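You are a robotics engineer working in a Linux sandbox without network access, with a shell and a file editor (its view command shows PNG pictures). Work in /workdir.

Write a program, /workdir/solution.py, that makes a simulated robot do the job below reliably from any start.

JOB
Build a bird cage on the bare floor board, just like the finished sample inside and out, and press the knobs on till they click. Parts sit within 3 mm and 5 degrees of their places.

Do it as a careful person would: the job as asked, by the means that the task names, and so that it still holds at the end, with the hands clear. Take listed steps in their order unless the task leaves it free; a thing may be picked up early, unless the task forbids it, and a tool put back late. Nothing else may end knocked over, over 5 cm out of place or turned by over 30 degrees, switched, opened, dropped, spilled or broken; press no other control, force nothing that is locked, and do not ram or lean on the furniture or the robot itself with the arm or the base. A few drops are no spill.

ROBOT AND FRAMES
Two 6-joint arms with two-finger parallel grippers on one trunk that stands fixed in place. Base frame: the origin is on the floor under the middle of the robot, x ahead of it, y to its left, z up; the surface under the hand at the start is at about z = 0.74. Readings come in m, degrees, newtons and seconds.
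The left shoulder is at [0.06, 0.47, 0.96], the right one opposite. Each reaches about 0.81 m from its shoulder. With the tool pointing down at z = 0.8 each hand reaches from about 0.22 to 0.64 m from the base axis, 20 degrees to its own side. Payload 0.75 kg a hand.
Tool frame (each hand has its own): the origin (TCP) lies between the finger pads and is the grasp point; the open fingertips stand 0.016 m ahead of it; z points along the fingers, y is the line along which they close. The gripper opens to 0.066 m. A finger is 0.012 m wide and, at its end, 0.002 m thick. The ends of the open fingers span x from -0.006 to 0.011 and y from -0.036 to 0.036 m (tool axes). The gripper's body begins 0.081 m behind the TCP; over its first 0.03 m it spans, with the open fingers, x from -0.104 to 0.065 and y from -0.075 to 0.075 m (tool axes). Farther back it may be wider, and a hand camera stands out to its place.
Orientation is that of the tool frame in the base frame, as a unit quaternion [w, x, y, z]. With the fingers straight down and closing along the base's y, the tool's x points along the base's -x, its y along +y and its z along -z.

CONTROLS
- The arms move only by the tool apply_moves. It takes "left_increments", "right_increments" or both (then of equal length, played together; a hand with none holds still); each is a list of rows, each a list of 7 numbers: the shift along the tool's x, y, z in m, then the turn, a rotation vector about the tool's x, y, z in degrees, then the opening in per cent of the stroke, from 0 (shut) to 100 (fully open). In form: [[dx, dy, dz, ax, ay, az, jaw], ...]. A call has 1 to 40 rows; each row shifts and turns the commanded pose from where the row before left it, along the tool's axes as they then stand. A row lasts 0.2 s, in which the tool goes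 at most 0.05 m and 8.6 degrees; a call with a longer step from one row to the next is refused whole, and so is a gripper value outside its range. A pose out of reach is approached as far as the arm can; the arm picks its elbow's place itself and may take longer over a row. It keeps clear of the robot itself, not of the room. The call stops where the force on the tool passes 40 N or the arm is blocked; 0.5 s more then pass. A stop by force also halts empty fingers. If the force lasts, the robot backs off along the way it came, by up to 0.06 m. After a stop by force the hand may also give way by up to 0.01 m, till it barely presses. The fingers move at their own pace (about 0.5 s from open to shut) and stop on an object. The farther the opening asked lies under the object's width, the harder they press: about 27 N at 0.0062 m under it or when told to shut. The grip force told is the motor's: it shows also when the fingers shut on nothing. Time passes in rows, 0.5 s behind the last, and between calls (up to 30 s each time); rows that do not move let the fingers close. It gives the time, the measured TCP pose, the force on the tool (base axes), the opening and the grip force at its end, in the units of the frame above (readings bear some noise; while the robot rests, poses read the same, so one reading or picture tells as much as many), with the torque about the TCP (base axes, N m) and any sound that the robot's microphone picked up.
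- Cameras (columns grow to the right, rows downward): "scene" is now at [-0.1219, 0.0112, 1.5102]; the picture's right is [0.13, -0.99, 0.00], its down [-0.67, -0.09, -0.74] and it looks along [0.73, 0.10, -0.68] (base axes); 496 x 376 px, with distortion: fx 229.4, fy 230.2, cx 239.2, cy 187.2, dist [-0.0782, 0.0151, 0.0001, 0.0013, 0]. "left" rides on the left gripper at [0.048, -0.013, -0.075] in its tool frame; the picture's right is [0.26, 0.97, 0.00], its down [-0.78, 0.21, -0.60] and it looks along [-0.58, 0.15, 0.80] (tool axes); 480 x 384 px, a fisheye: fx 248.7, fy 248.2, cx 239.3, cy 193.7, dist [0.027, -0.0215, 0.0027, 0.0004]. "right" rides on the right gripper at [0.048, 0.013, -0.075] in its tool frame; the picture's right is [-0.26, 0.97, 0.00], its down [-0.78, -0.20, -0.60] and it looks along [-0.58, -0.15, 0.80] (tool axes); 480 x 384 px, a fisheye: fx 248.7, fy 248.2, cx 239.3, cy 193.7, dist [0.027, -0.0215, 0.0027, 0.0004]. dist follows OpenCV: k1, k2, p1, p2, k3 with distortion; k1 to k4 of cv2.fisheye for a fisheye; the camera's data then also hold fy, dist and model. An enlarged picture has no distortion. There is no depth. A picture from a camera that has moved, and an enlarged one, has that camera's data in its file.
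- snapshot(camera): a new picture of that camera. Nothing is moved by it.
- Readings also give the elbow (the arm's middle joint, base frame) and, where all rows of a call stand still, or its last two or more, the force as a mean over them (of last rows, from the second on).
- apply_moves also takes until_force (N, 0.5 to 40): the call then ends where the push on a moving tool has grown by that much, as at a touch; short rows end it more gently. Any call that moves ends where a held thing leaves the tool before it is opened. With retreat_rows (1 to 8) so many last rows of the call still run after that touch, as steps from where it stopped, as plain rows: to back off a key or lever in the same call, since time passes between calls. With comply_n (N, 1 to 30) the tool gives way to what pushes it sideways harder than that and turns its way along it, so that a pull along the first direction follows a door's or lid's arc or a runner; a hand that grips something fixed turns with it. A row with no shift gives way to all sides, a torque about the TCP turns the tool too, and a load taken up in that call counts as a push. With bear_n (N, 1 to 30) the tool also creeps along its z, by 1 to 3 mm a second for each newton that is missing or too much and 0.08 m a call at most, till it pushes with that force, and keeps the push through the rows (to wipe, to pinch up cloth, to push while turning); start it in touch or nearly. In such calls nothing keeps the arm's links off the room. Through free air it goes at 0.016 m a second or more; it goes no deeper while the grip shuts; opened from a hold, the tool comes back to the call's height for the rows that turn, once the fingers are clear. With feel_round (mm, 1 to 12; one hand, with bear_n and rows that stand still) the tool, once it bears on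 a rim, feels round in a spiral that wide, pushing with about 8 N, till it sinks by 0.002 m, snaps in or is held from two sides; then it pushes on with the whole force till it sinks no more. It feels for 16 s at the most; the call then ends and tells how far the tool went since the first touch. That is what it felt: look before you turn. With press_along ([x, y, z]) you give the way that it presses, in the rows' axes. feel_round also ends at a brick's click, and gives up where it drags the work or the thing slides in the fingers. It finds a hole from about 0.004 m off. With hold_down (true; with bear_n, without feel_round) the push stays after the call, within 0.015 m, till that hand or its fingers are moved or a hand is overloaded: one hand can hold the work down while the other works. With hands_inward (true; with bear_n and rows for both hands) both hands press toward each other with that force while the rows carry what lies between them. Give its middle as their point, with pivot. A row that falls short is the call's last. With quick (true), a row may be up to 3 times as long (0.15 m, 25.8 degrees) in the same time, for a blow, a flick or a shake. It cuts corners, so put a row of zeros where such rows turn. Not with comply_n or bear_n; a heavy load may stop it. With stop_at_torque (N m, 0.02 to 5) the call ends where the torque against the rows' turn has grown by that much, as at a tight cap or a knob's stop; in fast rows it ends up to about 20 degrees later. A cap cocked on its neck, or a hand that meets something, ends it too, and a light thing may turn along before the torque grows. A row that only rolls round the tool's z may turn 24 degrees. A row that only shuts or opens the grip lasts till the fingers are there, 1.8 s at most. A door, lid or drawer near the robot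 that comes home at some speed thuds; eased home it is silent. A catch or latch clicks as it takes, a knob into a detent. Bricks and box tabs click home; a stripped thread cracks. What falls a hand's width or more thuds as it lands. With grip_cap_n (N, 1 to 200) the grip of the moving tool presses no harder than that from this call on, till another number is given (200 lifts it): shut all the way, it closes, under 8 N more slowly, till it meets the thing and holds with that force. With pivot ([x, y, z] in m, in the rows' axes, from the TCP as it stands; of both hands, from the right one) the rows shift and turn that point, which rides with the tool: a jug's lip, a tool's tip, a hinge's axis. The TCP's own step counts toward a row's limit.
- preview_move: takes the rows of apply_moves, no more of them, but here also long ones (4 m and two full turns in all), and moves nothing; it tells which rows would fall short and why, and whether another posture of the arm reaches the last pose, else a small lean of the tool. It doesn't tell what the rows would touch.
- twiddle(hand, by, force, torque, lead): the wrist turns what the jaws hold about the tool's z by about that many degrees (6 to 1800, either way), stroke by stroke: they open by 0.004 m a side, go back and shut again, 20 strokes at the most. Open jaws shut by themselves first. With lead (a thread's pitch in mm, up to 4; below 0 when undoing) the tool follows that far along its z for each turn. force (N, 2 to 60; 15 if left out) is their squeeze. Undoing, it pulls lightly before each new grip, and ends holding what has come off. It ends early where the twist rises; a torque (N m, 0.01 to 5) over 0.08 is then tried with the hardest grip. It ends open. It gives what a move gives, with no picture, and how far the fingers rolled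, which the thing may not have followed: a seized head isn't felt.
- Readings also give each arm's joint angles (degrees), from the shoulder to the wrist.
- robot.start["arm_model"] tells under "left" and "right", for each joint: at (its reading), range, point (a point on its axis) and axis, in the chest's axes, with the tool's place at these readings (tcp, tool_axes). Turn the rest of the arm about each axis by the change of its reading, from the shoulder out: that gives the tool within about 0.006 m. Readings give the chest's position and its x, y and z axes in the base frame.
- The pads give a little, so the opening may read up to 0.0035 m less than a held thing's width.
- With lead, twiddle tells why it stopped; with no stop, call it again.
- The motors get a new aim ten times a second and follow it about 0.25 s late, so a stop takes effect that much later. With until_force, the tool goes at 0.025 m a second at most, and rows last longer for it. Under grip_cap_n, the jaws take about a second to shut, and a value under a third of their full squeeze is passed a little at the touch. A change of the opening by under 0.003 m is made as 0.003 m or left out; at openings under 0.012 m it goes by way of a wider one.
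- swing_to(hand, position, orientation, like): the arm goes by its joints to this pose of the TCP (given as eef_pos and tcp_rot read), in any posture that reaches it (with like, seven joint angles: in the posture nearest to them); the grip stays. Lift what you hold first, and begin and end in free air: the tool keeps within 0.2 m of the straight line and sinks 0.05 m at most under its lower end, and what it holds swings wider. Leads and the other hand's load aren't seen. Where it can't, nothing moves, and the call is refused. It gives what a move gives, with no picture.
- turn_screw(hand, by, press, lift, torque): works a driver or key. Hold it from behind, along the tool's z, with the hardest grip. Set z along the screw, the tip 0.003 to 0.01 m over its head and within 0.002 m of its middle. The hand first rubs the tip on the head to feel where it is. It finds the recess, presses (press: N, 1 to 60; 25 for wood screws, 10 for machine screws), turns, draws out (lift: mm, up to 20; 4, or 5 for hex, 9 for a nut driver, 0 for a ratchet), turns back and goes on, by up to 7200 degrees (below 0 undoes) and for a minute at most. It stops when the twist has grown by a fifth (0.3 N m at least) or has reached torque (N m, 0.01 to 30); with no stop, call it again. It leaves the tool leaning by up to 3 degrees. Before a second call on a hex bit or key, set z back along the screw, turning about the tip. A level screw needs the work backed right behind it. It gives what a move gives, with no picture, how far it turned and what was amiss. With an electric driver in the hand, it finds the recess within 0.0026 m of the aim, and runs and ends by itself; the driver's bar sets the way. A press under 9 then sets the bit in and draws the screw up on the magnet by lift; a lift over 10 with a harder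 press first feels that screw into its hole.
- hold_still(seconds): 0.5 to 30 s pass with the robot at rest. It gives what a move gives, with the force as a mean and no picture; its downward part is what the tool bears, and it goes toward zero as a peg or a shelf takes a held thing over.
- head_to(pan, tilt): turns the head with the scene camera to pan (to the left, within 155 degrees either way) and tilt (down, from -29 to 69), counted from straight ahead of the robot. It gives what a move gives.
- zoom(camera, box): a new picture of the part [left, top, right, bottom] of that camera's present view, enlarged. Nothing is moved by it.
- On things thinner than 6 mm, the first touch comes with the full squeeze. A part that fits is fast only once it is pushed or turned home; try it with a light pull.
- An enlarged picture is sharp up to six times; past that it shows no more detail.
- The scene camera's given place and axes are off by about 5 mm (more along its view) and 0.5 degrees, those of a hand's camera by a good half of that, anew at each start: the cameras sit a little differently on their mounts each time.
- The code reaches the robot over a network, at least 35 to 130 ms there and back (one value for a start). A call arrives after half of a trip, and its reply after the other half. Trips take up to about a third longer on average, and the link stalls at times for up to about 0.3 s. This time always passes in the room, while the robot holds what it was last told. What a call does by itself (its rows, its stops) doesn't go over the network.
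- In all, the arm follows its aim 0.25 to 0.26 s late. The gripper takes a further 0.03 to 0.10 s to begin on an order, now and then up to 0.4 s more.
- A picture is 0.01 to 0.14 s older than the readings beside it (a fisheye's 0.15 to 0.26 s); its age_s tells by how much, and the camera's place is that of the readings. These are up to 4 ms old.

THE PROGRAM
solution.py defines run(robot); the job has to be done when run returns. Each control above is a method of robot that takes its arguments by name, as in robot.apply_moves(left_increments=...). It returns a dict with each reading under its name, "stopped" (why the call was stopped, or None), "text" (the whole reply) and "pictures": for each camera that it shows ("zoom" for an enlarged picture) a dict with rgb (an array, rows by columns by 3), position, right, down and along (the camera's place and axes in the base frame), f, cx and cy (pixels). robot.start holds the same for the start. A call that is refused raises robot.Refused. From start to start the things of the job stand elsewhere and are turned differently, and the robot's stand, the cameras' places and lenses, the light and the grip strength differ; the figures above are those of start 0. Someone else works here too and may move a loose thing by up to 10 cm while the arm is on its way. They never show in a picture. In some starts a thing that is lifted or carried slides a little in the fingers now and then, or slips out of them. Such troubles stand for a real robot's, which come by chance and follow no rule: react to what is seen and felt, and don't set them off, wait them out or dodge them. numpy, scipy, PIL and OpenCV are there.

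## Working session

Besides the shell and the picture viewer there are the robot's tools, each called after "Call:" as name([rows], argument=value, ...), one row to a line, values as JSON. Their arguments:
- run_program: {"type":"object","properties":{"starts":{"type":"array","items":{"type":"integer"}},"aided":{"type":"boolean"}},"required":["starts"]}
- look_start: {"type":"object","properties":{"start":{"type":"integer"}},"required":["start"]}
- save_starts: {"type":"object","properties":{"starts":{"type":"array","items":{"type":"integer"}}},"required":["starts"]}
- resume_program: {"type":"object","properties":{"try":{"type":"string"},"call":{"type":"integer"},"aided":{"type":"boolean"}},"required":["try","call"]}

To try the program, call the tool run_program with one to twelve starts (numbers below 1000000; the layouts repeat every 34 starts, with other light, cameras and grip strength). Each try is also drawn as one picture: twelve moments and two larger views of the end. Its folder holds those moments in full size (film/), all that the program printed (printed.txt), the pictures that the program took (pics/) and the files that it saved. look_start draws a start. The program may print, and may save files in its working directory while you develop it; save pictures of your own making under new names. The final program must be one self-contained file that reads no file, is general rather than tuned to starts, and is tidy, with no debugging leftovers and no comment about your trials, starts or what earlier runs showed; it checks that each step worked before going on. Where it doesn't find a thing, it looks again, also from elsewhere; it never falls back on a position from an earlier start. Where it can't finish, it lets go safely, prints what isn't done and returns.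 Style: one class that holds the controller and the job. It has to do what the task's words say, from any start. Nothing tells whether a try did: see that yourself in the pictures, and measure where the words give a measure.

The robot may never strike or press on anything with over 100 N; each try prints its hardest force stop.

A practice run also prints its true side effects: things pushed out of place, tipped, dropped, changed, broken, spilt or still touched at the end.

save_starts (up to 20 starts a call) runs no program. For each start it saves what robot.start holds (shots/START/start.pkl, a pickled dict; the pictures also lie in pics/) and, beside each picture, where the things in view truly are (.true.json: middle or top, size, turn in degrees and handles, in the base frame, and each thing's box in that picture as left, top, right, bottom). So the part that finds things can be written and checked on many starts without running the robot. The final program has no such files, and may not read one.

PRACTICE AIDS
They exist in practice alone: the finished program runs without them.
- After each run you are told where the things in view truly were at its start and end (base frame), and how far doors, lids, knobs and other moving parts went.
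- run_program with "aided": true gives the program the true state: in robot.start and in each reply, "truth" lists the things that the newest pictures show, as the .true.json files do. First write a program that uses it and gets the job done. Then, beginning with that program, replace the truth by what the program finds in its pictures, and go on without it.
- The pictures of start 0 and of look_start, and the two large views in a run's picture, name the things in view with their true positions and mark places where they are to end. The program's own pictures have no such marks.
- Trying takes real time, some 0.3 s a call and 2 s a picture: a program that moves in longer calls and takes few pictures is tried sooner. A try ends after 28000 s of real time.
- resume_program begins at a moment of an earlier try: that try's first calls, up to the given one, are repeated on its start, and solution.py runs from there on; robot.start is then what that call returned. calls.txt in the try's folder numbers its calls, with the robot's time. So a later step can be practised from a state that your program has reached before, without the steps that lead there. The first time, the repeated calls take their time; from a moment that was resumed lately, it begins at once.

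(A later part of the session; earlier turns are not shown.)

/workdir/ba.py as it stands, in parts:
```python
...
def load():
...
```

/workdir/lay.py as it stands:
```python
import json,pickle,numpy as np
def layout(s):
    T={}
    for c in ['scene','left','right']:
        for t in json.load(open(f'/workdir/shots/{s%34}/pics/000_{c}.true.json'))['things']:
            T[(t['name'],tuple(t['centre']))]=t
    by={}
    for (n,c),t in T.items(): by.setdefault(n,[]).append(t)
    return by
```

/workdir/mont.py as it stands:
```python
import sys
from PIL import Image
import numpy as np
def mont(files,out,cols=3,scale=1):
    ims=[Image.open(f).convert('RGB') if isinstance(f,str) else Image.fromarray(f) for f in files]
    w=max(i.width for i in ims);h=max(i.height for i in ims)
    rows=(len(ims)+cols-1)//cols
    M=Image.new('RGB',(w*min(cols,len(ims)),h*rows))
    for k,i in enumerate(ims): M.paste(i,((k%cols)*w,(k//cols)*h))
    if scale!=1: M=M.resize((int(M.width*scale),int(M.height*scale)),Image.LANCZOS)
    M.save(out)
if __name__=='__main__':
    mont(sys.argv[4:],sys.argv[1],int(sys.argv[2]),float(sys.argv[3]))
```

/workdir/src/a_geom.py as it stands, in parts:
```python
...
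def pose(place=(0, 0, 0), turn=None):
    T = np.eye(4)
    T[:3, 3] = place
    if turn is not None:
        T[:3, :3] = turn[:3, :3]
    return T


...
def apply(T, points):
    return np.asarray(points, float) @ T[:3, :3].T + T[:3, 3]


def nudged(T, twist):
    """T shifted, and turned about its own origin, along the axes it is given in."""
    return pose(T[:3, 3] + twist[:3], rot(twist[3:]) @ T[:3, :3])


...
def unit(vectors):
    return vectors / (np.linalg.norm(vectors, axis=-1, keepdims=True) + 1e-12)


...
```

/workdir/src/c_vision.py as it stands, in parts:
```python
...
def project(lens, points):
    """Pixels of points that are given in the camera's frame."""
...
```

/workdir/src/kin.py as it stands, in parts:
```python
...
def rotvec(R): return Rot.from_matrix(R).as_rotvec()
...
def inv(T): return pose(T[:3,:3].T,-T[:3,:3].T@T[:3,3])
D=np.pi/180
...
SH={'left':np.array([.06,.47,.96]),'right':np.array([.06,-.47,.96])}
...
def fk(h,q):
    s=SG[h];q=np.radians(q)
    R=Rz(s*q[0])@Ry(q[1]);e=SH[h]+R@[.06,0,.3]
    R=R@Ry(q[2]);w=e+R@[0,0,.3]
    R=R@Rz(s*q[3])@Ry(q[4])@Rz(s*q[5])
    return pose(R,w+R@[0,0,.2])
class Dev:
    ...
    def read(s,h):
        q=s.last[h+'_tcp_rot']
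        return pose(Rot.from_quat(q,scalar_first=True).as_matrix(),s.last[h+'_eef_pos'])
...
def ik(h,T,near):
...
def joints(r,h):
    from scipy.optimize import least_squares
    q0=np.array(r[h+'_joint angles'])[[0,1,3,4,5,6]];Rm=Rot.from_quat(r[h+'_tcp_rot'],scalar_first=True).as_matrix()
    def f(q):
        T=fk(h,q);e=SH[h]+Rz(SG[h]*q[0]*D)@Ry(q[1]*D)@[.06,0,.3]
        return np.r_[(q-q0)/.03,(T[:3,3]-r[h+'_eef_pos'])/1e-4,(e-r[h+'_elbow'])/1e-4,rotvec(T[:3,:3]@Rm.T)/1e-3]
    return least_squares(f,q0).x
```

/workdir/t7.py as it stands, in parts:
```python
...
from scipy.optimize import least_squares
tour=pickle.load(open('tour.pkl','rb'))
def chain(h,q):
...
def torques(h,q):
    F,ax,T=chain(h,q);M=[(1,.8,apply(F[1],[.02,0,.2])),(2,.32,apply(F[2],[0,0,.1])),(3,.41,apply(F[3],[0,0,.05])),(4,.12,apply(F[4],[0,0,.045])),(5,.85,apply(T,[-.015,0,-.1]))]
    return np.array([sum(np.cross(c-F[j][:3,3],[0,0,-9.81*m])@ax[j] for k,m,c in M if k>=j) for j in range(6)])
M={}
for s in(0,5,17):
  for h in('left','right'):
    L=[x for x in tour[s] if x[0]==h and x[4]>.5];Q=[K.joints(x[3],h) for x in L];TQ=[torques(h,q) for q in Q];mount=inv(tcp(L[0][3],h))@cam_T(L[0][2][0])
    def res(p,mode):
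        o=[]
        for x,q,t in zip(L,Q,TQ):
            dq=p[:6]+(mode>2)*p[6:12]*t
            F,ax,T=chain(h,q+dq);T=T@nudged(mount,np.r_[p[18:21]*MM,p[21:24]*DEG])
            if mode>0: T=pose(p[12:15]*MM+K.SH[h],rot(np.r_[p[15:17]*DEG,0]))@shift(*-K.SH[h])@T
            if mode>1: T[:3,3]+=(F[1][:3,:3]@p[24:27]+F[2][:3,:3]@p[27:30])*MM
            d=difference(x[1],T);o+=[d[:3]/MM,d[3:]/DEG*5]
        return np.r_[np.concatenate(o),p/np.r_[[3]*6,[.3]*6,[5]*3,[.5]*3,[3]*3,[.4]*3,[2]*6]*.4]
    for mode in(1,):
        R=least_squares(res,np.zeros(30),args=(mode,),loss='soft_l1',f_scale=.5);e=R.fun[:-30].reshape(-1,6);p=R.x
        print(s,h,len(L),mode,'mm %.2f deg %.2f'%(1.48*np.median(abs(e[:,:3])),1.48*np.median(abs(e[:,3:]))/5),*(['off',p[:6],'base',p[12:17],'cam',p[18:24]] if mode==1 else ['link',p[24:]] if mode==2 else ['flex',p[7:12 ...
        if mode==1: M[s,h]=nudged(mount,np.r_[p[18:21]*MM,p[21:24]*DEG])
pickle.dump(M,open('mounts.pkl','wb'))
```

```bash
cd /workdir; cat > t9.py <<'E'
exec(open('src/kin.py').read())
np.set_printoptions(precision=2,suppress=True,linewidth=200)
for s in(0,5):
    out=pickle.load(open(f'runs/011_start{s}/fr.pkl','rb'))
    for h in SH:
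        Q=np.array([joints(r,h) for t,P,r in out]);A=np.array([P[h][-1] for t,P,r in out]);tags=[t for t,P,r in out]
        for post in(0,1):
            o=f'{s} {h} p{post}'
            for tag in('runup','dither'):
                k=[i for i,t in enumerate(tags) if t[0]==tag and t[1]==post];L=(Q-A)[k]
                print(o,tag,'mean',L.mean(0),'sd',L.std(0))
            if s==0 and h=='left':
                for i,t in enumerate(tags):
                    if t[1]==post==0 and t[0] in('rand','creep','fwd','back') and i>10: print(t,'dcmd',A[i]-A[i-1],'dq',Q[i]-Q[i-1],'lag',Q[i]-A[i])
E
python3 t9.py
```

```text
0 left p0 runup mean [-0.12  1.74 -0.01 -0.26  0.1  -0.25] sd [0.12 0.07 0.1  0.14 0.16 0.25]
0 left p0 dither mean [-0.1   0.94  0.51 -0.09  0.22 -0.15] sd [0.07 0.12 0.07 0.12 0.17 0.21]
('rand', 0, 10) dcmd [-0.75 -0.7  -1.88 -2.2  -0.37  0.36] dq [-0.4  -0.38 -1.52 -2.47  0.    0.52] lag [ 0.17  1.45  0.84 -0.05  0.2   0.18]
('rand', 0, 2) dcmd [-0.6   0.83  0.82  3.43 -3.72 -1.04] dq [-0.65 -0.01  0.03  3.2  -3.23 -0.9 ] lag [ 0.11  0.61  0.05 -0.28  0.7   0.32]
('rand', 0, 10) dcmd [ 0.17 -0.07  1.51  0.43  2.81  2.69] dq [ 0.02 -0.01  1.75  0.61  1.93  2.22] lag [-0.04  0.67  0.29 -0.1  -0.18 -0.15]
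('rand', 0, 2) dcmd [ 0.33  0.14 -1.27  0.36 -0.44 -1.19] dq [ 0.31  0.02 -0.51  0.39  0.04 -0.81] lag [-0.05  0.56  1.05 -0.07  0.31  0.23]
('rand', 0, 2) dcmd [ 0.49  0.09  0.76 -2.34 -0.08 -2.35] dq [ 0.37 -0.05 -0.11 -2.11  0.02 -2.51] lag [-0.18  0.41  0.19  0.16  0.41  0.07]
('rand', 0, 2) dcmd [-0.99 -0.47 -1.01 -0.29 -0.88 -0.2 ] dq [-0.74 -0.01 -0.38 -0.39 -0.68 -0.3 ] lag [ 0.07  0.88  0.81  0.06  0.61 -0.03]
('rand', 0, 10) dcmd [ 1.1  -0.58 -1.07  3.27  2.59 -0.64] dq [ 1.12 -0.01 -0.91  2.78  2.2  -0.48] lag [ 0.08  1.45  0.97 -0.42  0.22  0.14]
('rand', 0, 4) dcmd [-0.37  0.47  0.6  -4.52 -4.3   1.03] dq [-0.27  0.   -0.08 -4.08 -3.68  0.88] lag [ 0.18  0.98  0.29  0.01  0.85 -0.01]
('rand', 0, 2) dcmd [-0.22  0.04  1.02  3.95  1.27  1.3 ] dq [-0.29 -0.01  0.93  3.56  0.58  1.38] lag [ 0.1   0.94  0.2  -0.38  0.15  0.07]
('rand', 0, 4) dcmd [-0.58  1.02 -0.41 -2.79  0.09 -1.8 ] dq [-0.38  0.2   0.03 -2.48  0.08 -1.59] lag [ 0.3   0.12  0.63 -0.07  0.14  0.28]
('rand', 0, 2) dcmd [-0.05 -1.25 -0.69  2.15 -0.05  1.84] dq [-0.2   0.01 -0.29  2.11  0.08  1.1 ] lag [ 0.15  1.38  1.04 -0.11  0.27 -0.45]
('rand', 0, 4) dcmd [-0.65  0.42  0.14 -1.26 -1.02  1.58] dq [-0.66 -0.   -0.22 -1.08 -0.84  1.72] lag [ 0.14  0.96  0.67  0.07  0.45 -0.32]
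('rand', 0, 10) dcmd [ 0.8  -0.08 -0.51 -0.7   2.75 -4.3 ] dq [ 0.68 -0.02 -0.33 -0.99  2.3  -3.71] lag [ 0.01  1.02  0.85 -0.22  0.    0.27]
('back', 0) dcmd [-1.58 -1.98 -0.83 -0.97 -3.23  0.15] dq [-1.5  -1.56 -0.59 -0.6  -2.94 -0.41] lag [ 0.09  1.44  1.09  0.16  0.29 -0.29]
('fwd', 0) dcmd [2. 2. 2. 2. 2. 2.] dq [1.84 0.68 1.3  1.67 1.65 2.1 ] lag [-0.07  0.11  0.39 -0.17 -0.06 -0.19]
('creep', 0, 0) dcmd [0.06 0.06 0.06 0.06 0.06 0.06] dq [ 0.09  0.04  0.14  0.02 -0.04  0.12] lag [-0.05  0.09  0.47 -0.21 -0.16 -0.13]
('creep', 0, 0) dcmd [0.06 0.06 0.06 0.06 0.06 0.06] dq [ 0.    0.22 -0.01  0.19  0.33  0.08] lag [-0.11  0.25  0.4  -0.08  0.11 -0.11]
('creep', 0, 0) dcmd [0.06 0.06 0.06 0.06 0.06 0.06] dq [ 0.11  0.11 -0.02 -0.1   0.2   0.11] lag [-0.06  0.3   0.33 -0.25  0.25 -0.06]
('creep', 0, 0) dcmd [0.06 0.06 0.06 0.06 0.06 0.06] dq [0.06 0.06 0.06 0.1  0.18 0.1 ] lag [-0.05  0.3   0.33 -0.2   0.38 -0.02]
('creep', 0, 0) dcmd [0.06 0.06 0.06 0.06 0.06 0.06] dq [0.04 0.02 0.   0.02 0.02 0.01] lag [-0.07  0.26  0.27 -0.24  0.34 -0.07]
('creep', 0, 0) dcmd [0.06 0.06 0.06 0.06 0.06 0.06] dq [ 0.    0.01  0.16  0.01 -0.13  0.  ] lag [-0.13  0.21  0.38 -0.29  0.15 -0.13]
('creep', 0, 0) dcmd [0.06 0.06 0.06 0.06 0.06 0.06] dq [ 0.06  0.01  0.12  0.17 -0.01  0.19] lag [-0.13  0.16  0.43 -0.18  0.08 -0.01]
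('creep', 0, 0) dcmd [0.06 0.06 0.06 0.06 0.06 0.06] dq [ 0.1   0.07 -0.02 -0.02  0.01  0.02] lag [-0.09  0.17  0.35 -0.26  0.03 -0.04]
('creep', 0, 0) dcmd [0.06 0.06 0.06 0.06 0.06 0.06] dq [ 0.   -0.    0.21  0.08  0.01  0.07] lag [-0.15  0.11  0.51 -0.24 -0.02 -0.03]
('creep', 0, 0) dcmd [0.06 0.06 0.06 0.06 0.06 0.06] dq [ 0.11  0.01  0.1   0.03 -0.01  0.13] lag [-0.1   0.05  0.54 -0.27 -0.09  0.04]
('back', 0) dcmd [1.4 1.4 1.4 1.4 1.4 1.4] dq [1.43 1.57 1.09 1.33 1.6  1.37] lag [-0.07  0.22  0.23 -0.34  0.11  0.01]
('fwd', 0) dcmd [-2. -2. -2. -2. -2. -2.] dq [-1.73 -0.53 -1.3  -1.82 -1.51 -1.69] lag [ 0.2   1.69  0.93 -0.16  0.6   0.32]
('creep', 0, 1) dcmd [-0.06 -0.06 -0.06 -0.06 -0.06 -0.06] dq [-0.12 -0.13 -0.19 -0.   -0.17 -0.12] lag [ 0.14  1.62  0.81 -0.1   0.49  0.26]
('creep', 0, 1) dcmd [-0.06 -0.06 -0.06 -0.06 -0.06 -0.06] dq [-0.09 -0.04 -0.11 -0.11  0.   -0.12] lag [ 0.11  1.64  0.76 -0.15  0.56  0.21]
('creep', 0, 1) dcmd [-0.06 -0.06 -0.06 -0.06 -0.06 -0.06] dq [ 0.02 -0.04 -0.22 -0.05  0.01  0.03] lag [ 0.19  1.65  0.6  -0.14  0.62  0.3 ]
('creep', 0, 1) dcmd [-0.06 -0.06 -0.06 -0.06 -0.06 -0.06] dq [ 0.01 -0.02 -0.09 -0.13 -0.16 -0.02] lag [ 0.26  1.69  0.57 -0.22  0.52  0.34]
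('creep', 0, 1) dcmd [-0.06 -0.06 -0.06 -0.06 -0.06 -0.06] dq [-0.1  -0.05 -0.01  0.02 -0.01 -0.1 ] lag [ 0.22  1.7   0.63 -0.14  0.57  0.3 ]
('creep', 0, 1) dcmd [-0.06 -0.06 -0.06 -0.06 -0.06 -0.06] dq [-0.01 -0.11  0.04 -0.2  -0.08  0.01] lag [ 0.27  1.65  0.72 -0.28  0.54  0.37]
('creep', 0, 1) dcmd [-0.06 -0.06 -0.06 -0.06 -0.06 -0.06] dq [-0.09 -0.09 -0.06 -0.    0.03 -0.16] lag [ 0.25  1.62  0.73 -0.22  0.64  0.27]
('creep', 0, 1) dcmd [-0.06 -0.06 -0.06 -0.06 -0.06 -0.06] dq [-0.01 -0.02 -0.1  -0.12 -0.08 -0.02] lag [ 0.29  1.65  0.69 -0.28  0.62  0.31]
('creep', 0, 1) dcmd [-0.06 -0.06 -0.06 -0.06 -0.06 -0.06] dq [-0.12 -0.05 -0.22  0.01 -0.03 -0.11] lag [ 0.23  1.66  0.53 -0.21  0.65  0.26]
('creep', 0, 1) dcmd [-0.06 -0.06 -0.06 -0.06 -0.06 -0.06] dq [-0.08 -0.32 -0.05  0.06 -0.7  -0.23] lag [ 0.21  1.4   0.54 -0.09  0.    0.08]
0 left p1 runup mean [-0.25  1.26  0.    0.02  0.08 -0.54] sd [0.08 0.13 0.17 0.18 0.18 0.11]
0 left p1 dither mean [-0.11  0.58  0.32  0.2   0.35 -0.37] sd [0.1  0.08 0.08 0.05 0.08 0.14]
0 right p0 runup mean [-0.16  1.92 -0.22 -0.06 -0.19 -0.32] sd [0.07 0.08 0.15 0.24 0.14 0.18]
0 right p0 dither mean [-0.06  1.15  0.29  0.15 -0.01 -0.36] sd [0.05 0.08 0.1  0.16 0.11 0.18]
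0 right p1 runup mean [-0.37  1.08  0.14  0.02 -0.21 -0.45] sd [0.09 0.13 0.14 0.1  0.21 0.17]
0 right p1 dither mean [-0.26  0.58  0.28  0.22  0.23 -0.28] sd [0.05 0.08 0.06 0.06 0.08 0.14]
5 left p0 runup mean [-0.21  1.7   0.1  -0.14  0.03 -0.36] sd [0.08 0.07 0.12 0.15 0.11 0.15]
5 left p0 dither mean [-0.12  0.88  0.57 -0.01  0.11 -0.24] sd [0.05 0.12 0.03 0.12 0.1  0.14]
5 left p1 runup mean [-0.23  1.23  0.06 -0.06  0.01 -0.42] sd [0.12 0.07 0.13 0.13 0.12 0.14]
5 left p1 dither mean [-0.07  0.58  0.31  0.21  0.4  -0.3 ] sd [0.07 0.08 0.12 0.07 0.09 0.14]
5 right p0 runup mean [-0.07  2.05 -0.26 -0.23 -0.18 -0.31] sd [0.11 0.09 0.11 0.12 0.12 0.29]
5 right p0 dither mean [-0.06  1.18  0.24  0.07  0.01 -0.28] sd [0.06 0.13 0.05 0.12 0.09 0.12]
5 right p1 runup mean [-0.27  1.21  0.01 -0.03 -0.18 -0.41] sd [0.09 0.09 0.11 0.16 0.15 0.15]
5 right p1 dither mean [-0.26  0.59  0.26  0.2   0.21 -0.27] sd [0.05 0.07 0.08 0.07 0.1  0.1 ]
```

```bash
cd /workdir; cat > t9.py <<'E'
exec(open('src/kin.py').read())
np.set_printoptions(precision=2,suppress=True,linewidth=200)
E={'runup':[],'dither':[]};J={'runup':[],'dither':[]}
for s in(0,5):
    out=pickle.load(open(f'runs/011_start{s}/fr.pkl','rb'))
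    for h in SH:
        Q=np.array([joints(r,h) for t,P,r in out]);A=np.array([P[h][-1] for t,P,r in out]);tags=[t for t,P,r in out]
        e=np.array([np.r_[(fk(h,q)[:3,3]-fk(h,a)[:3,3])*1e3,rotvec(fk(h,q)[:3,:3]@fk(h,a)[:3,:3].T)/D] for q,a in zip(Q,A)])
        for post in(0,1):
            for tag in E:
                k=[i for i,t in enumerate(tags) if t[0]==tag and t[1]==post];E[tag].append(e[k]-e[k].mean(0));L=(Q-A)[k];J[tag].append(L-L.mean(0))
        if s==5 and h=='right':
            for i,t in enumerate(tags):
                if t[0]=='creep' and t[1]==0: print(t,e[i],np.array(out[i][2][h+'_joint angles'])[[0,1,3,4,5,6]],Q[i],out[i][2][h+'_force'])
for tag in E:
    e=np.vstack(E[tag]);print(tag,e.std(0));j=np.vstack(J[tag]);print(j.std(0));print(np.corrcoef(j.T))
    print('lag1 autocorr',np.mean([np.sum(x[1:]*x[:-1],0)/np.sum(x*x,0) for x in J[tag]],0))
print(out[0][2].keys())
E
python3 t9.py
```

```text
('creep', 0, 0) [ 1.06  0.1  -3.45 -0.46 -0.02  0.11] [44.1 10.4 87.5  0.3 54.5 -1.2] [44.1  10.38 87.55  0.31 54.56 -1.19] [1.0, 1.2, 3.8]
('creep', 0, 0) [ 1.6  -0.21 -2.76 -0.37 -0.13  0.1 ] [44.1 10.4 87.6  0.4 54.5 -1.2] [44.08 10.38 87.6   0.39 54.55 -1.2 ] [1.9, 0.9, 4.0]
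('creep', 0, 0) [ 0.73  0.29 -4.61 -0.17  0.31  0.03] [44.1 10.6 87.8  0.9 54.5 -1.2] [44.1  10.54 87.83  0.92 54.52 -1.19] [-1.9, -1.8, 1.0]
('creep', 0, 0) [ 1.36 -0.02 -3.79 -0.14  0.15  0.03] [44.1 10.6 87.8  0.9 54.5 -1.2] [44.11 10.54 87.85  0.91 54.54 -1.18] [1.2, 1.2, 2.5]
('creep', 0, 0) [ 0.01  0.06 -4.88 -0.46  0.42  0.1 ] [44.3 10.8 87.8  0.9 54.9 -1. ] [44.31 10.69 87.87  0.89 54.96 -1.02] [-1.7, -2.6, 0.6]
('creep', 0, 0) [ 0.73 -0.21 -4.01 -0.41  0.24  0.1 ] [44.3 10.8 87.8  0.9 54.9 -1. ] [44.31 10.7  87.88  0.89 54.96 -1.02] [-1.1, 0.2, 3.8]
('creep', 0, 0) [ 0.74 -0.06 -4.37 -0.44  0.23  0.08] [44.4 10.9 87.9  0.9 54.9 -0.9] [44.4  10.8  87.95  0.88 54.99 -0.89] [0.1, -1.0, 2.1]
('creep', 0, 0) [ 1.11 -0.53 -4.62 -0.42  0.18  0.06] [44.4 10.9 88.1  1.  54.9 -0.9] [44.39 10.83 88.12  0.96 54.92 -0.9 ] [1.9, 1.7, 5.5]
('creep', 0, 0) [ 0.93 -0.15 -3.92 -0.37  0.07  0.16] [44.5 10.9 88.1  1.  54.9 -0.9] [44.5  10.84 88.15  0.99 54.95 -0.88] [0.0, -0.8, 3.7]
('creep', 0, 0) [ 1.33 -0.45 -3.63 -0.37 -0.06  0.2 ] [44.5 10.9 88.2  1.  54.9 -0.9] [44.52 10.85 88.25  0.99 54.92 -0.9 ] [1.5, 1.4, 3.5]
('creep', 0, 1) [ -2.47   0.39 -22.72  -1.94   2.26   0.29] [44.1 11.9 88.1  0.8 54.8 -1.5] [44.09 11.85 88.14  0.79 54.82 -1.48] [3.5, 1.6, -5.6]
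('creep', 0, 1) [ -2.52   1.49 -22.2   -1.78   2.26   0.28] [44.1 11.9 87.9  0.8 54.7 -1.5] [44.1  11.84 87.94  0.8  54.73 -1.47] [1.2, 1.2, -6.9]
('creep', 0, 1) [ -2.07   0.8  -22.58  -1.98   2.16   0.26] [44.  11.9 87.9  0.5 54.7 -1.5] [44.02 11.79 87.91  0.51 54.7  -1.49] [0.8, 1.8, -7.5]
('creep', 0, 1) [ -1.06   2.33 -18.55  -1.34   1.61   0.23] [44.  11.6 87.6  0.5 54.2 -1.5] [43.99 11.47 87.68  0.5  54.23 -1.49] [7.9, 7.7, 0.0]
('creep', 0, 1) [ -1.     2.05 -18.55  -1.36   1.66   0.22] [43.9 11.5 87.6  0.5 54.2 -1.6] [43.89 11.4  87.61  0.48 54.23 -1.59] [7.7, 7.2, -1.5]
('creep', 0, 1) [ -1.23   1.02 -19.45  -1.5    1.87   0.24] [43.7 11.4 87.6  0.5 54.3 -1.8] [43.72 11.33 87.66  0.53 54.32 -1.8 ] [2.2, 2.7, -5.6]
('creep', 0, 1) [ -0.98   1.04 -18.21  -1.51   1.53   0.28] [43.7 11.2 87.6  0.2 54.1 -1.8] [43.74 11.13 87.63  0.19 54.14 -1.78] [7.6, 8.5, -1.0]
('creep', 0, 1) [ -1.65   1.38 -19.06  -1.54   1.71   0.28] [43.7 11.2 87.6  0.2 54.1 -1.8] [43.73 11.12 87.62  0.2  54.13 -1.78] [1.4, 0.0, -6.0]
('creep', 0, 1) [ -1.96   1.23 -19.13  -1.57   1.85   0.23] [43.7 11.2 87.5  0.2 54.2 -1.8] [43.67 11.06 87.53  0.19 54.22 -1.8 ] [-1.3, -1.2, -6.9]
('creep', 0, 1) [ -1.49   1.51 -18.7   -1.53   1.68   0.21] [43.6 11.1 87.4  0.  54.  -1.8] [43.64 11.   87.43  0.01 54.05 -1.8 ] [6.5, 6.3, -0.6]
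runup [0.56 0.48 0.5  0.12 0.15 0.13]
[0.1  0.1  0.13 0.16 0.15 0.19]
[[ 1.   -0.11  0.08 -0.59  0.18  0.66]
 [-0.11  1.   -0.72  0.21  0.56 -0.07]
 [ 0.08 -0.72  1.   -0.13 -0.75  0.03]
 [-0.59  0.21 -0.13  1.    0.08 -0.47]
 [ 0.18  0.56 -0.75  0.08  1.    0.18]
 [ 0.66 -0.07  0.03 -0.47  0.18  1.  ]]
lag1 autocorr [ 0.13 -0.13 -0.01  0.01  0.04 -0.09]
dither [0.46 0.44 0.79 0.1  0.12 0.11]
[0.06 0.1  0.08 0.1  0.11 0.15]
[[ 1.    0.23  0.03 -0.46  0.04  0.62]
 [ 0.23  1.   -0.34 -0.13 -0.02  0.22]
 [ 0.03 -0.34  1.   -0.04 -0.09 -0.03]
 [-0.46 -0.13 -0.04  1.    0.09 -0.57]
 [ 0.04 -0.02 -0.09  0.09  1.   -0.1 ]
 [ 0.62  0.22 -0.03 -0.57 -0.1   1.  ]]
lag1 autocorr [ 0.01 -0.02 -0.14 -0.02 -0.04  0.13]
dict_keys(['stopped', 'time_s', 'left_eef_pos', 'left_tcp_rot', 'left_force', 'left_torque', 'left_gripper_width', 'left_grasp_force', 'left_joint angles', 'left_elbow', 'right_eef_pos', 'right_tcp_rot', 'right_force', 'right_torque', 'right_gripper_width', 'right_grasp_force', 'right_joint angles', 'right_elbow', "left joints allow a turn about the tool's z of", "right joints allow a turn about the tool's z of", 'chest position', 'chest axes', 'head pan, tilt'])
```

```bash
cd /workdir
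python3 - <<'E'
s=open('t7.py').read();a=s.index('M={}')
open('t10.py','w').write(s[:a]+'''
for s in(0,5,17):
  log=pickle.load(open(f'runs/010_start{s}/log.pkl','rb'))
  for h in('left','right'):
    R=[];prev=None
    for name,k,r,P,last,t in log:
        if name=='swing_to' and k['hand']==h:
            q=K.joints(r,h);T=pose(k['position'],Rotation.from_quat(k['orientation'],scalar_first=True).as_matrix());a=K.ik(h,T,q)
            if prev is not None and a is not None: R.append((q-a,np.sign(q-prev)*(abs(q-prev)>3),torques(h,q),q))
            prev=q
    lag,d,t,q=map(np.array,zip(*R));o=f'{s} {h[0]} '
    for j in range(6):
        k=d[:,j]!=0;X=np.c_[np.ones(len(d)),t[:,j],-d[:,j],-d[:,j]*abs(t[:,j]),q[:,j]/100][k];lam=np.diag([.02,.001,.001,.05,.05]);c=np.linalg.solve(X.T@X+lam,X.T@lag[k,j]);print(o,j,np.round(c,2),'res %.2f'%(X@c-lag[k,j]).std(),end=' |' if j%2==0 else '\\n')
''')
E
python3 t10.py
```

```text
0 l  0 [0.03 0.   0.06 0.   0.03] res 0.14 |0 l  1 [0.01 0.14 0.28 0.06 0.17] res 0.11
0 l  2 [-0.57  0.11 -1.07  0.39  0.61] res 0.14 |0 l  3 [-0.    0.76  0.2  -0.3   0.13] res 0.09
0 l  4 [-0.35  0.18  0.15  0.18  0.42] res 0.20 |0 l  5 [ 0.   -3.21  0.16  0.02 -0.05] res 0.14
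0 r  0 [ 1.58  0.    0.01  0.   -4.15] res 2.34 |0 r  1 [0.45 0.1  0.32 0.09 0.59] res 0.52
0 r  2 [-4.71  1.32  9.72 -2.14 -0.64] res 0.65 |0 r  3 [-0.16  2.37 -0.14  2.29  0.69] res 1.80
0 r  4 [-0.28  2.96  0.48 -1.4  -0.13] res 0.65 |0 r  5 [  0.73 123.28   0.79   3.1   -1.2 ] res 3.08
5 l  0 [0.03 0.   0.08 0.   0.07] res 0.12 |5 l  1 [-0.    0.15  0.05  0.09 -0.16] res 0.10
5 l  2 [ 0.51 -0.03  1.81 -0.32  0.03] res 0.15 |5 l  3 [-0.03  0.31  0.26 -0.13 -0.4 ] res 0.09
5 l  4 [-0.1   0.38  0.09  0.55  0.08] res 0.14 |5 l  5 [-0.02  1.7   0.31 -0.03  0.05] res 0.17
5 r  0 [ 0.07  0.    0.11  0.   -0.02] res 0.08 |5 r  1 [ 0.13  0.14  0.13  0.1  -0.1 ] res 0.10
5 r  2 [ 0.34  0.05  0.5  -0.   -0.13] res 0.11 |5 r  3 [-0.04  0.03  0.21  0.33 -0.16] res 0.10
5 r  4 [ 0.57  0.27  0.26 -0.4  -0.64] res 0.11 |5 r  5 [-0.01 -0.79  0.21 -0.03 -0.05] res 0.12
17 l  0 [-0.03  0.    0.17  0.    0.13] res 0.11 |17 l  1 [ 0.16  0.12  0.36  0.05 -0.05] res 0.09
17 l  2 [ 0.17  0.04 -0.17  0.15  0.06] res 0.09 |17 l  3 [ 0.    0.47  0.17 -0.23 -0.46] res 0.13
17 l  4 [-0.04  0.39  0.13  0.34  0.07] res 0.09 |17 l  5 [-0.05 -1.    0.25 -0.15 -0.11] res 0.19
17 r  0 [0.03 0.   0.08 0.   0.03] res 0.15 |17 r  1 [ 0.02  0.16  0.16  0.09 -0.07] res 0.12
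17 r  2 [-0.01  0.02  0.26  0.06  0.26] res 0.18 |17 r  3 [ 0.04  0.2   0.09  0.19 -0.61] res 0.12
17 r  4 [-0.11  0.72  0.12  0.35  0.21] res 0.16 |17 r  5 [-0.05 -2.12  0.18  0.1  -0.03] res 0.15
```

```bash
cd /workdir
cat > t11.py <<'E'
exec(open('dev.py').read())
from scipy.optimize import least_squares
tour=pickle.load(open('tour.pkl','rb'));M=pickle.load(open('mounts.pkl','rb'));D=[]
for s in(0,5,17):
  for h in('left','right'):
    L=[x[2][0] for x in tour[s] if x[0]==h];g=np.median([l['rgb'].astype(float).mean(2) for l in L],axis=0).astype(np.float32);D.append((L[0],g,M[s,h]))
def edges(p,sg):
    x1,x2,x3,x4,t0,t1,zt,y0,bow=p[:9];u=np.linspace(.06,.94,12)[:,None]
    P=lambda x,y,z:np.array([x,sg*(33+y0+y),z])*MM
    E=[(P(x1,0,zt),P(x3,0,-36),0),(P(x2,0,zt),P(x1,0,zt),0),(P(x4,t1,-36),P(x2,t0,zt),1)]
    return [(a+(b-a)*u+k*bow*MM*4*u*(1-u)*np.array([0,sg,0]),b-a) for a,b,k in E]
def proj(p,i,X): return project(D[i][0],apply(inv(nudged(D[i][2],np.r_[p[9+3*i:12+3*i]*MM,0,0,0])),X))
p=np.r_[-2.3,8,-13,19.5,2,15,16,0,0,np.zeros(18)];p0=p.copy()
for it in range(4):
    obs=[]
    for i,(lens,g,m) in enumerate(D):
        for sg in(1,-1):
            for e,(X,w) in enumerate(edges(p,sg)):
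                uv=proj(p,i,X);t=unit(proj(p,i,X+1e-4*w)-uv);n=t[:,::-1]*(1,-1);o=np.arange(-12 if it<1 else -4,(12 if it<1 else 4)+.1,.1)
                pr=cv2.remap(g,(uv[:,None]+o[:,None]*n[:,None]).astype(np.float32),None,cv2.INTER_CUBIC);gr=abs(ndimage.gaussian_filter1d(pr,6,axis=1,order=1));k=gr.argmax(1)
                obs.append((i,sg,e,uv+o[k,None]*n,n))
    f=lambda p:np.r_[np.concatenate([np.sum((proj(p,i,edges(p,sg)[e][0])-q)*n,1) for i,sg,e,q,n in obs]),(p-p0)/np.r_[[10]*9,[.5]*18]]
    R=least_squares(f,p,loss='soft_l1',f_scale=.3);p=R.x;r=R.fun[:-27].reshape(-1,3,12);print(p[:9],'rms',np.sqrt((r**2).mean((0,2))))
print(p[9:].reshape(6,3));print(r.mean(0))
E
python3 t11.py
```

```text
[ -2.94   7.23 -14.3   18.8    1.44  21.79  18.43   0.98  -0.11] rms [2.32 0.68 0.17]
[ -2.53   7.39 -13.9   18.31   1.8   24.55  17.81   0.68   0.01] rms [1.73 0.51 0.34]
[ -2.43   7.35 -13.9   18.22   2.05  24.74  17.72   0.63   0.19] rms [1.6  0.45 0.43]
[ -2.41   7.33 -13.92  18.27   2.19  24.58  17.68   0.62   0.2 ] rms [1.59 0.44 0.42]
[[ 0.07 -0.    0.86]
 [-0.06  0.25  0.04]
 [-0.15  0.45  0.03]
 [-0.19  0.34 -0.13]
 [ 0.11 -0.06  0.02]
 [ 0.27 -0.14 -0.36]]
[[ 0.03 -0.01 -0.03 -0.05  0.01  0.01  0.09  0.02  0.19  0.1  -0.27  0.23]
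 [-0.12 -0.09 -0.11 -0.07 -0.11 -0.07 -0.04 -0.09 -0.12 -0.08 -0.07 -0.02]
 [ 0.28 -0.12 -0.14 -0.09 -0.07 -0.09 -0.07 -0.12 -0.11 -0.11 -0.04 -0.05]]
```

```bash
cd /workdir; sed -i 's/(p-p0)\/np.r_\[\[10\]\*9,/(p-p0)\/np.r_[[10]*7,.01,.01,/; s/12 if it<1/8 if it<1/g' t11.py; echo "print(np.sqrt((r**2).mean(2)).reshape(6,-1))" >> t11.py; python3 t11.py | tail -16
```

```text
[ -1.5    8.09 -12.55  18.64   2.24  24.09  15.94   0.     0.  ] rms [1.52 0.48 0.41]
[[ 0.08  0.24  0.7 ]
 [-0.13 -0.11  0.22]
 [-0.24  0.82  0.16]
 [-0.12  0.13 -0.29]
 [ 0.15  0.13 -0.15]
 [ 0.36 -0.36 -0.52]]
[[ 0.05  0.   -0.02  0.01  0.02  0.05  0.04 -0.01 -0.28 -0.23  0.06 -0.67]
 [-0.07 -0.07 -0.08 -0.06 -0.09 -0.04 -0.01 -0.07 -0.09 -0.05 -0.04 -0.01]
 [ 0.27 -0.17 -0.19 -0.14 -0.12 -0.1  -0.08 -0.11 -0.13 -0.08 -0.03 -0.07]]
[[0.16 0.13 0.2  1.97 0.19 0.19]
 [2.   0.45 0.13 0.14 0.17 0.12]
 [0.2  0.42 0.36 2.18 1.23 0.47]
 [2.4  0.4  0.2  0.28 0.15 0.2 ]
 [0.11 0.1  0.16 2.18 0.57 0.16]
 [2.1  0.5  1.18 0.29 0.14 0.19]]
```

```bash
cd /workdir; echo "print(r.reshape(6,2,3,12)[[0,1,2,3],[1,0,1,0],0])" >> t11.py; python3 t11.py | tail -4
```

```text
[[ 0.03  0.63  1.13  1.63  2.13  2.83  3.23  3.33 -0.67 -1.77 -1.47  1.63]
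 [ 0.3  -0.59 -0.99 -1.59 -2.09 -2.79 -3.09 -3.29 -2.39 -0.39 -1.29 -1.99]
 [-0.68 -0.28  0.42  1.12  1.72  2.22  2.72  3.12  3.32  3.12  3.02  0.12]
 [ 0.18 -0.22 -0.52 -1.12 -1.82 -2.32 -2.92 -3.22 -3.32 -3.32  2.48 -3.42]]
```

```bash
cd /workdir; sed -i 's/P(x3,0,-36)/P(x3,bow,-36)/; s/+k\*bow\*MM/+0*bow*MM/; s/.01,.01,/.01,10,/; s/range(4):/range(6):/' t11.py; sed -i 's/np.arange(-8 if it<1 else -4,(8 if it<1 else 4)+.1,.1)/np.arange(-8 if it<4 else -4,(8 if it<4 else 4)+.1,.1)/; s/loss=.soft_l1.,f_scale=.3/loss="soft_l1",f_scale=1/' t11.py; python3 t11.py | tail -20 | head -16
```

```text
[ -1.78   7.75 -20.71  18.39   3.22  24.93  16.18   0.     5.25] rms [0.13 0.18 0.43]
[[ 0.03  0.12  0.89]
 [-0.13  0.04  0.27]
 [-0.15  0.49 -0.1 ]
 [-0.16  0.27 -0.15]
 [ 0.16 -0.04 -0.14]
 [ 0.3  -0.18 -0.4 ]]
[[ 0.    0.01  0.01  0.01  0.01 -0.04  0.01 -0.01  0.02  0.01 -0.01  0.02]
 [-0.06 -0.06 -0.05 -0.02 -0.04 -0.   -0.01 -0.05 -0.06  0.   -0.01 -0.  ]
 [ 0.26 -0.14 -0.18 -0.09 -0.1  -0.1  -0.12 -0.12 -0.13 -0.06 -0.04  0.01]]
[[0.16 0.1  0.22 0.1  0.27 0.29]
 [0.13 0.14 0.15 0.16 0.1  0.16]
 [0.2  0.28 0.42 0.1  0.29 0.49]
 [0.07 0.12 0.2  0.13 0.1  0.22]
 [0.13 0.14 0.13 0.1  0.15 0.14]
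 [0.16 0.15 1.2  0.08 0.15 0.15]]
```

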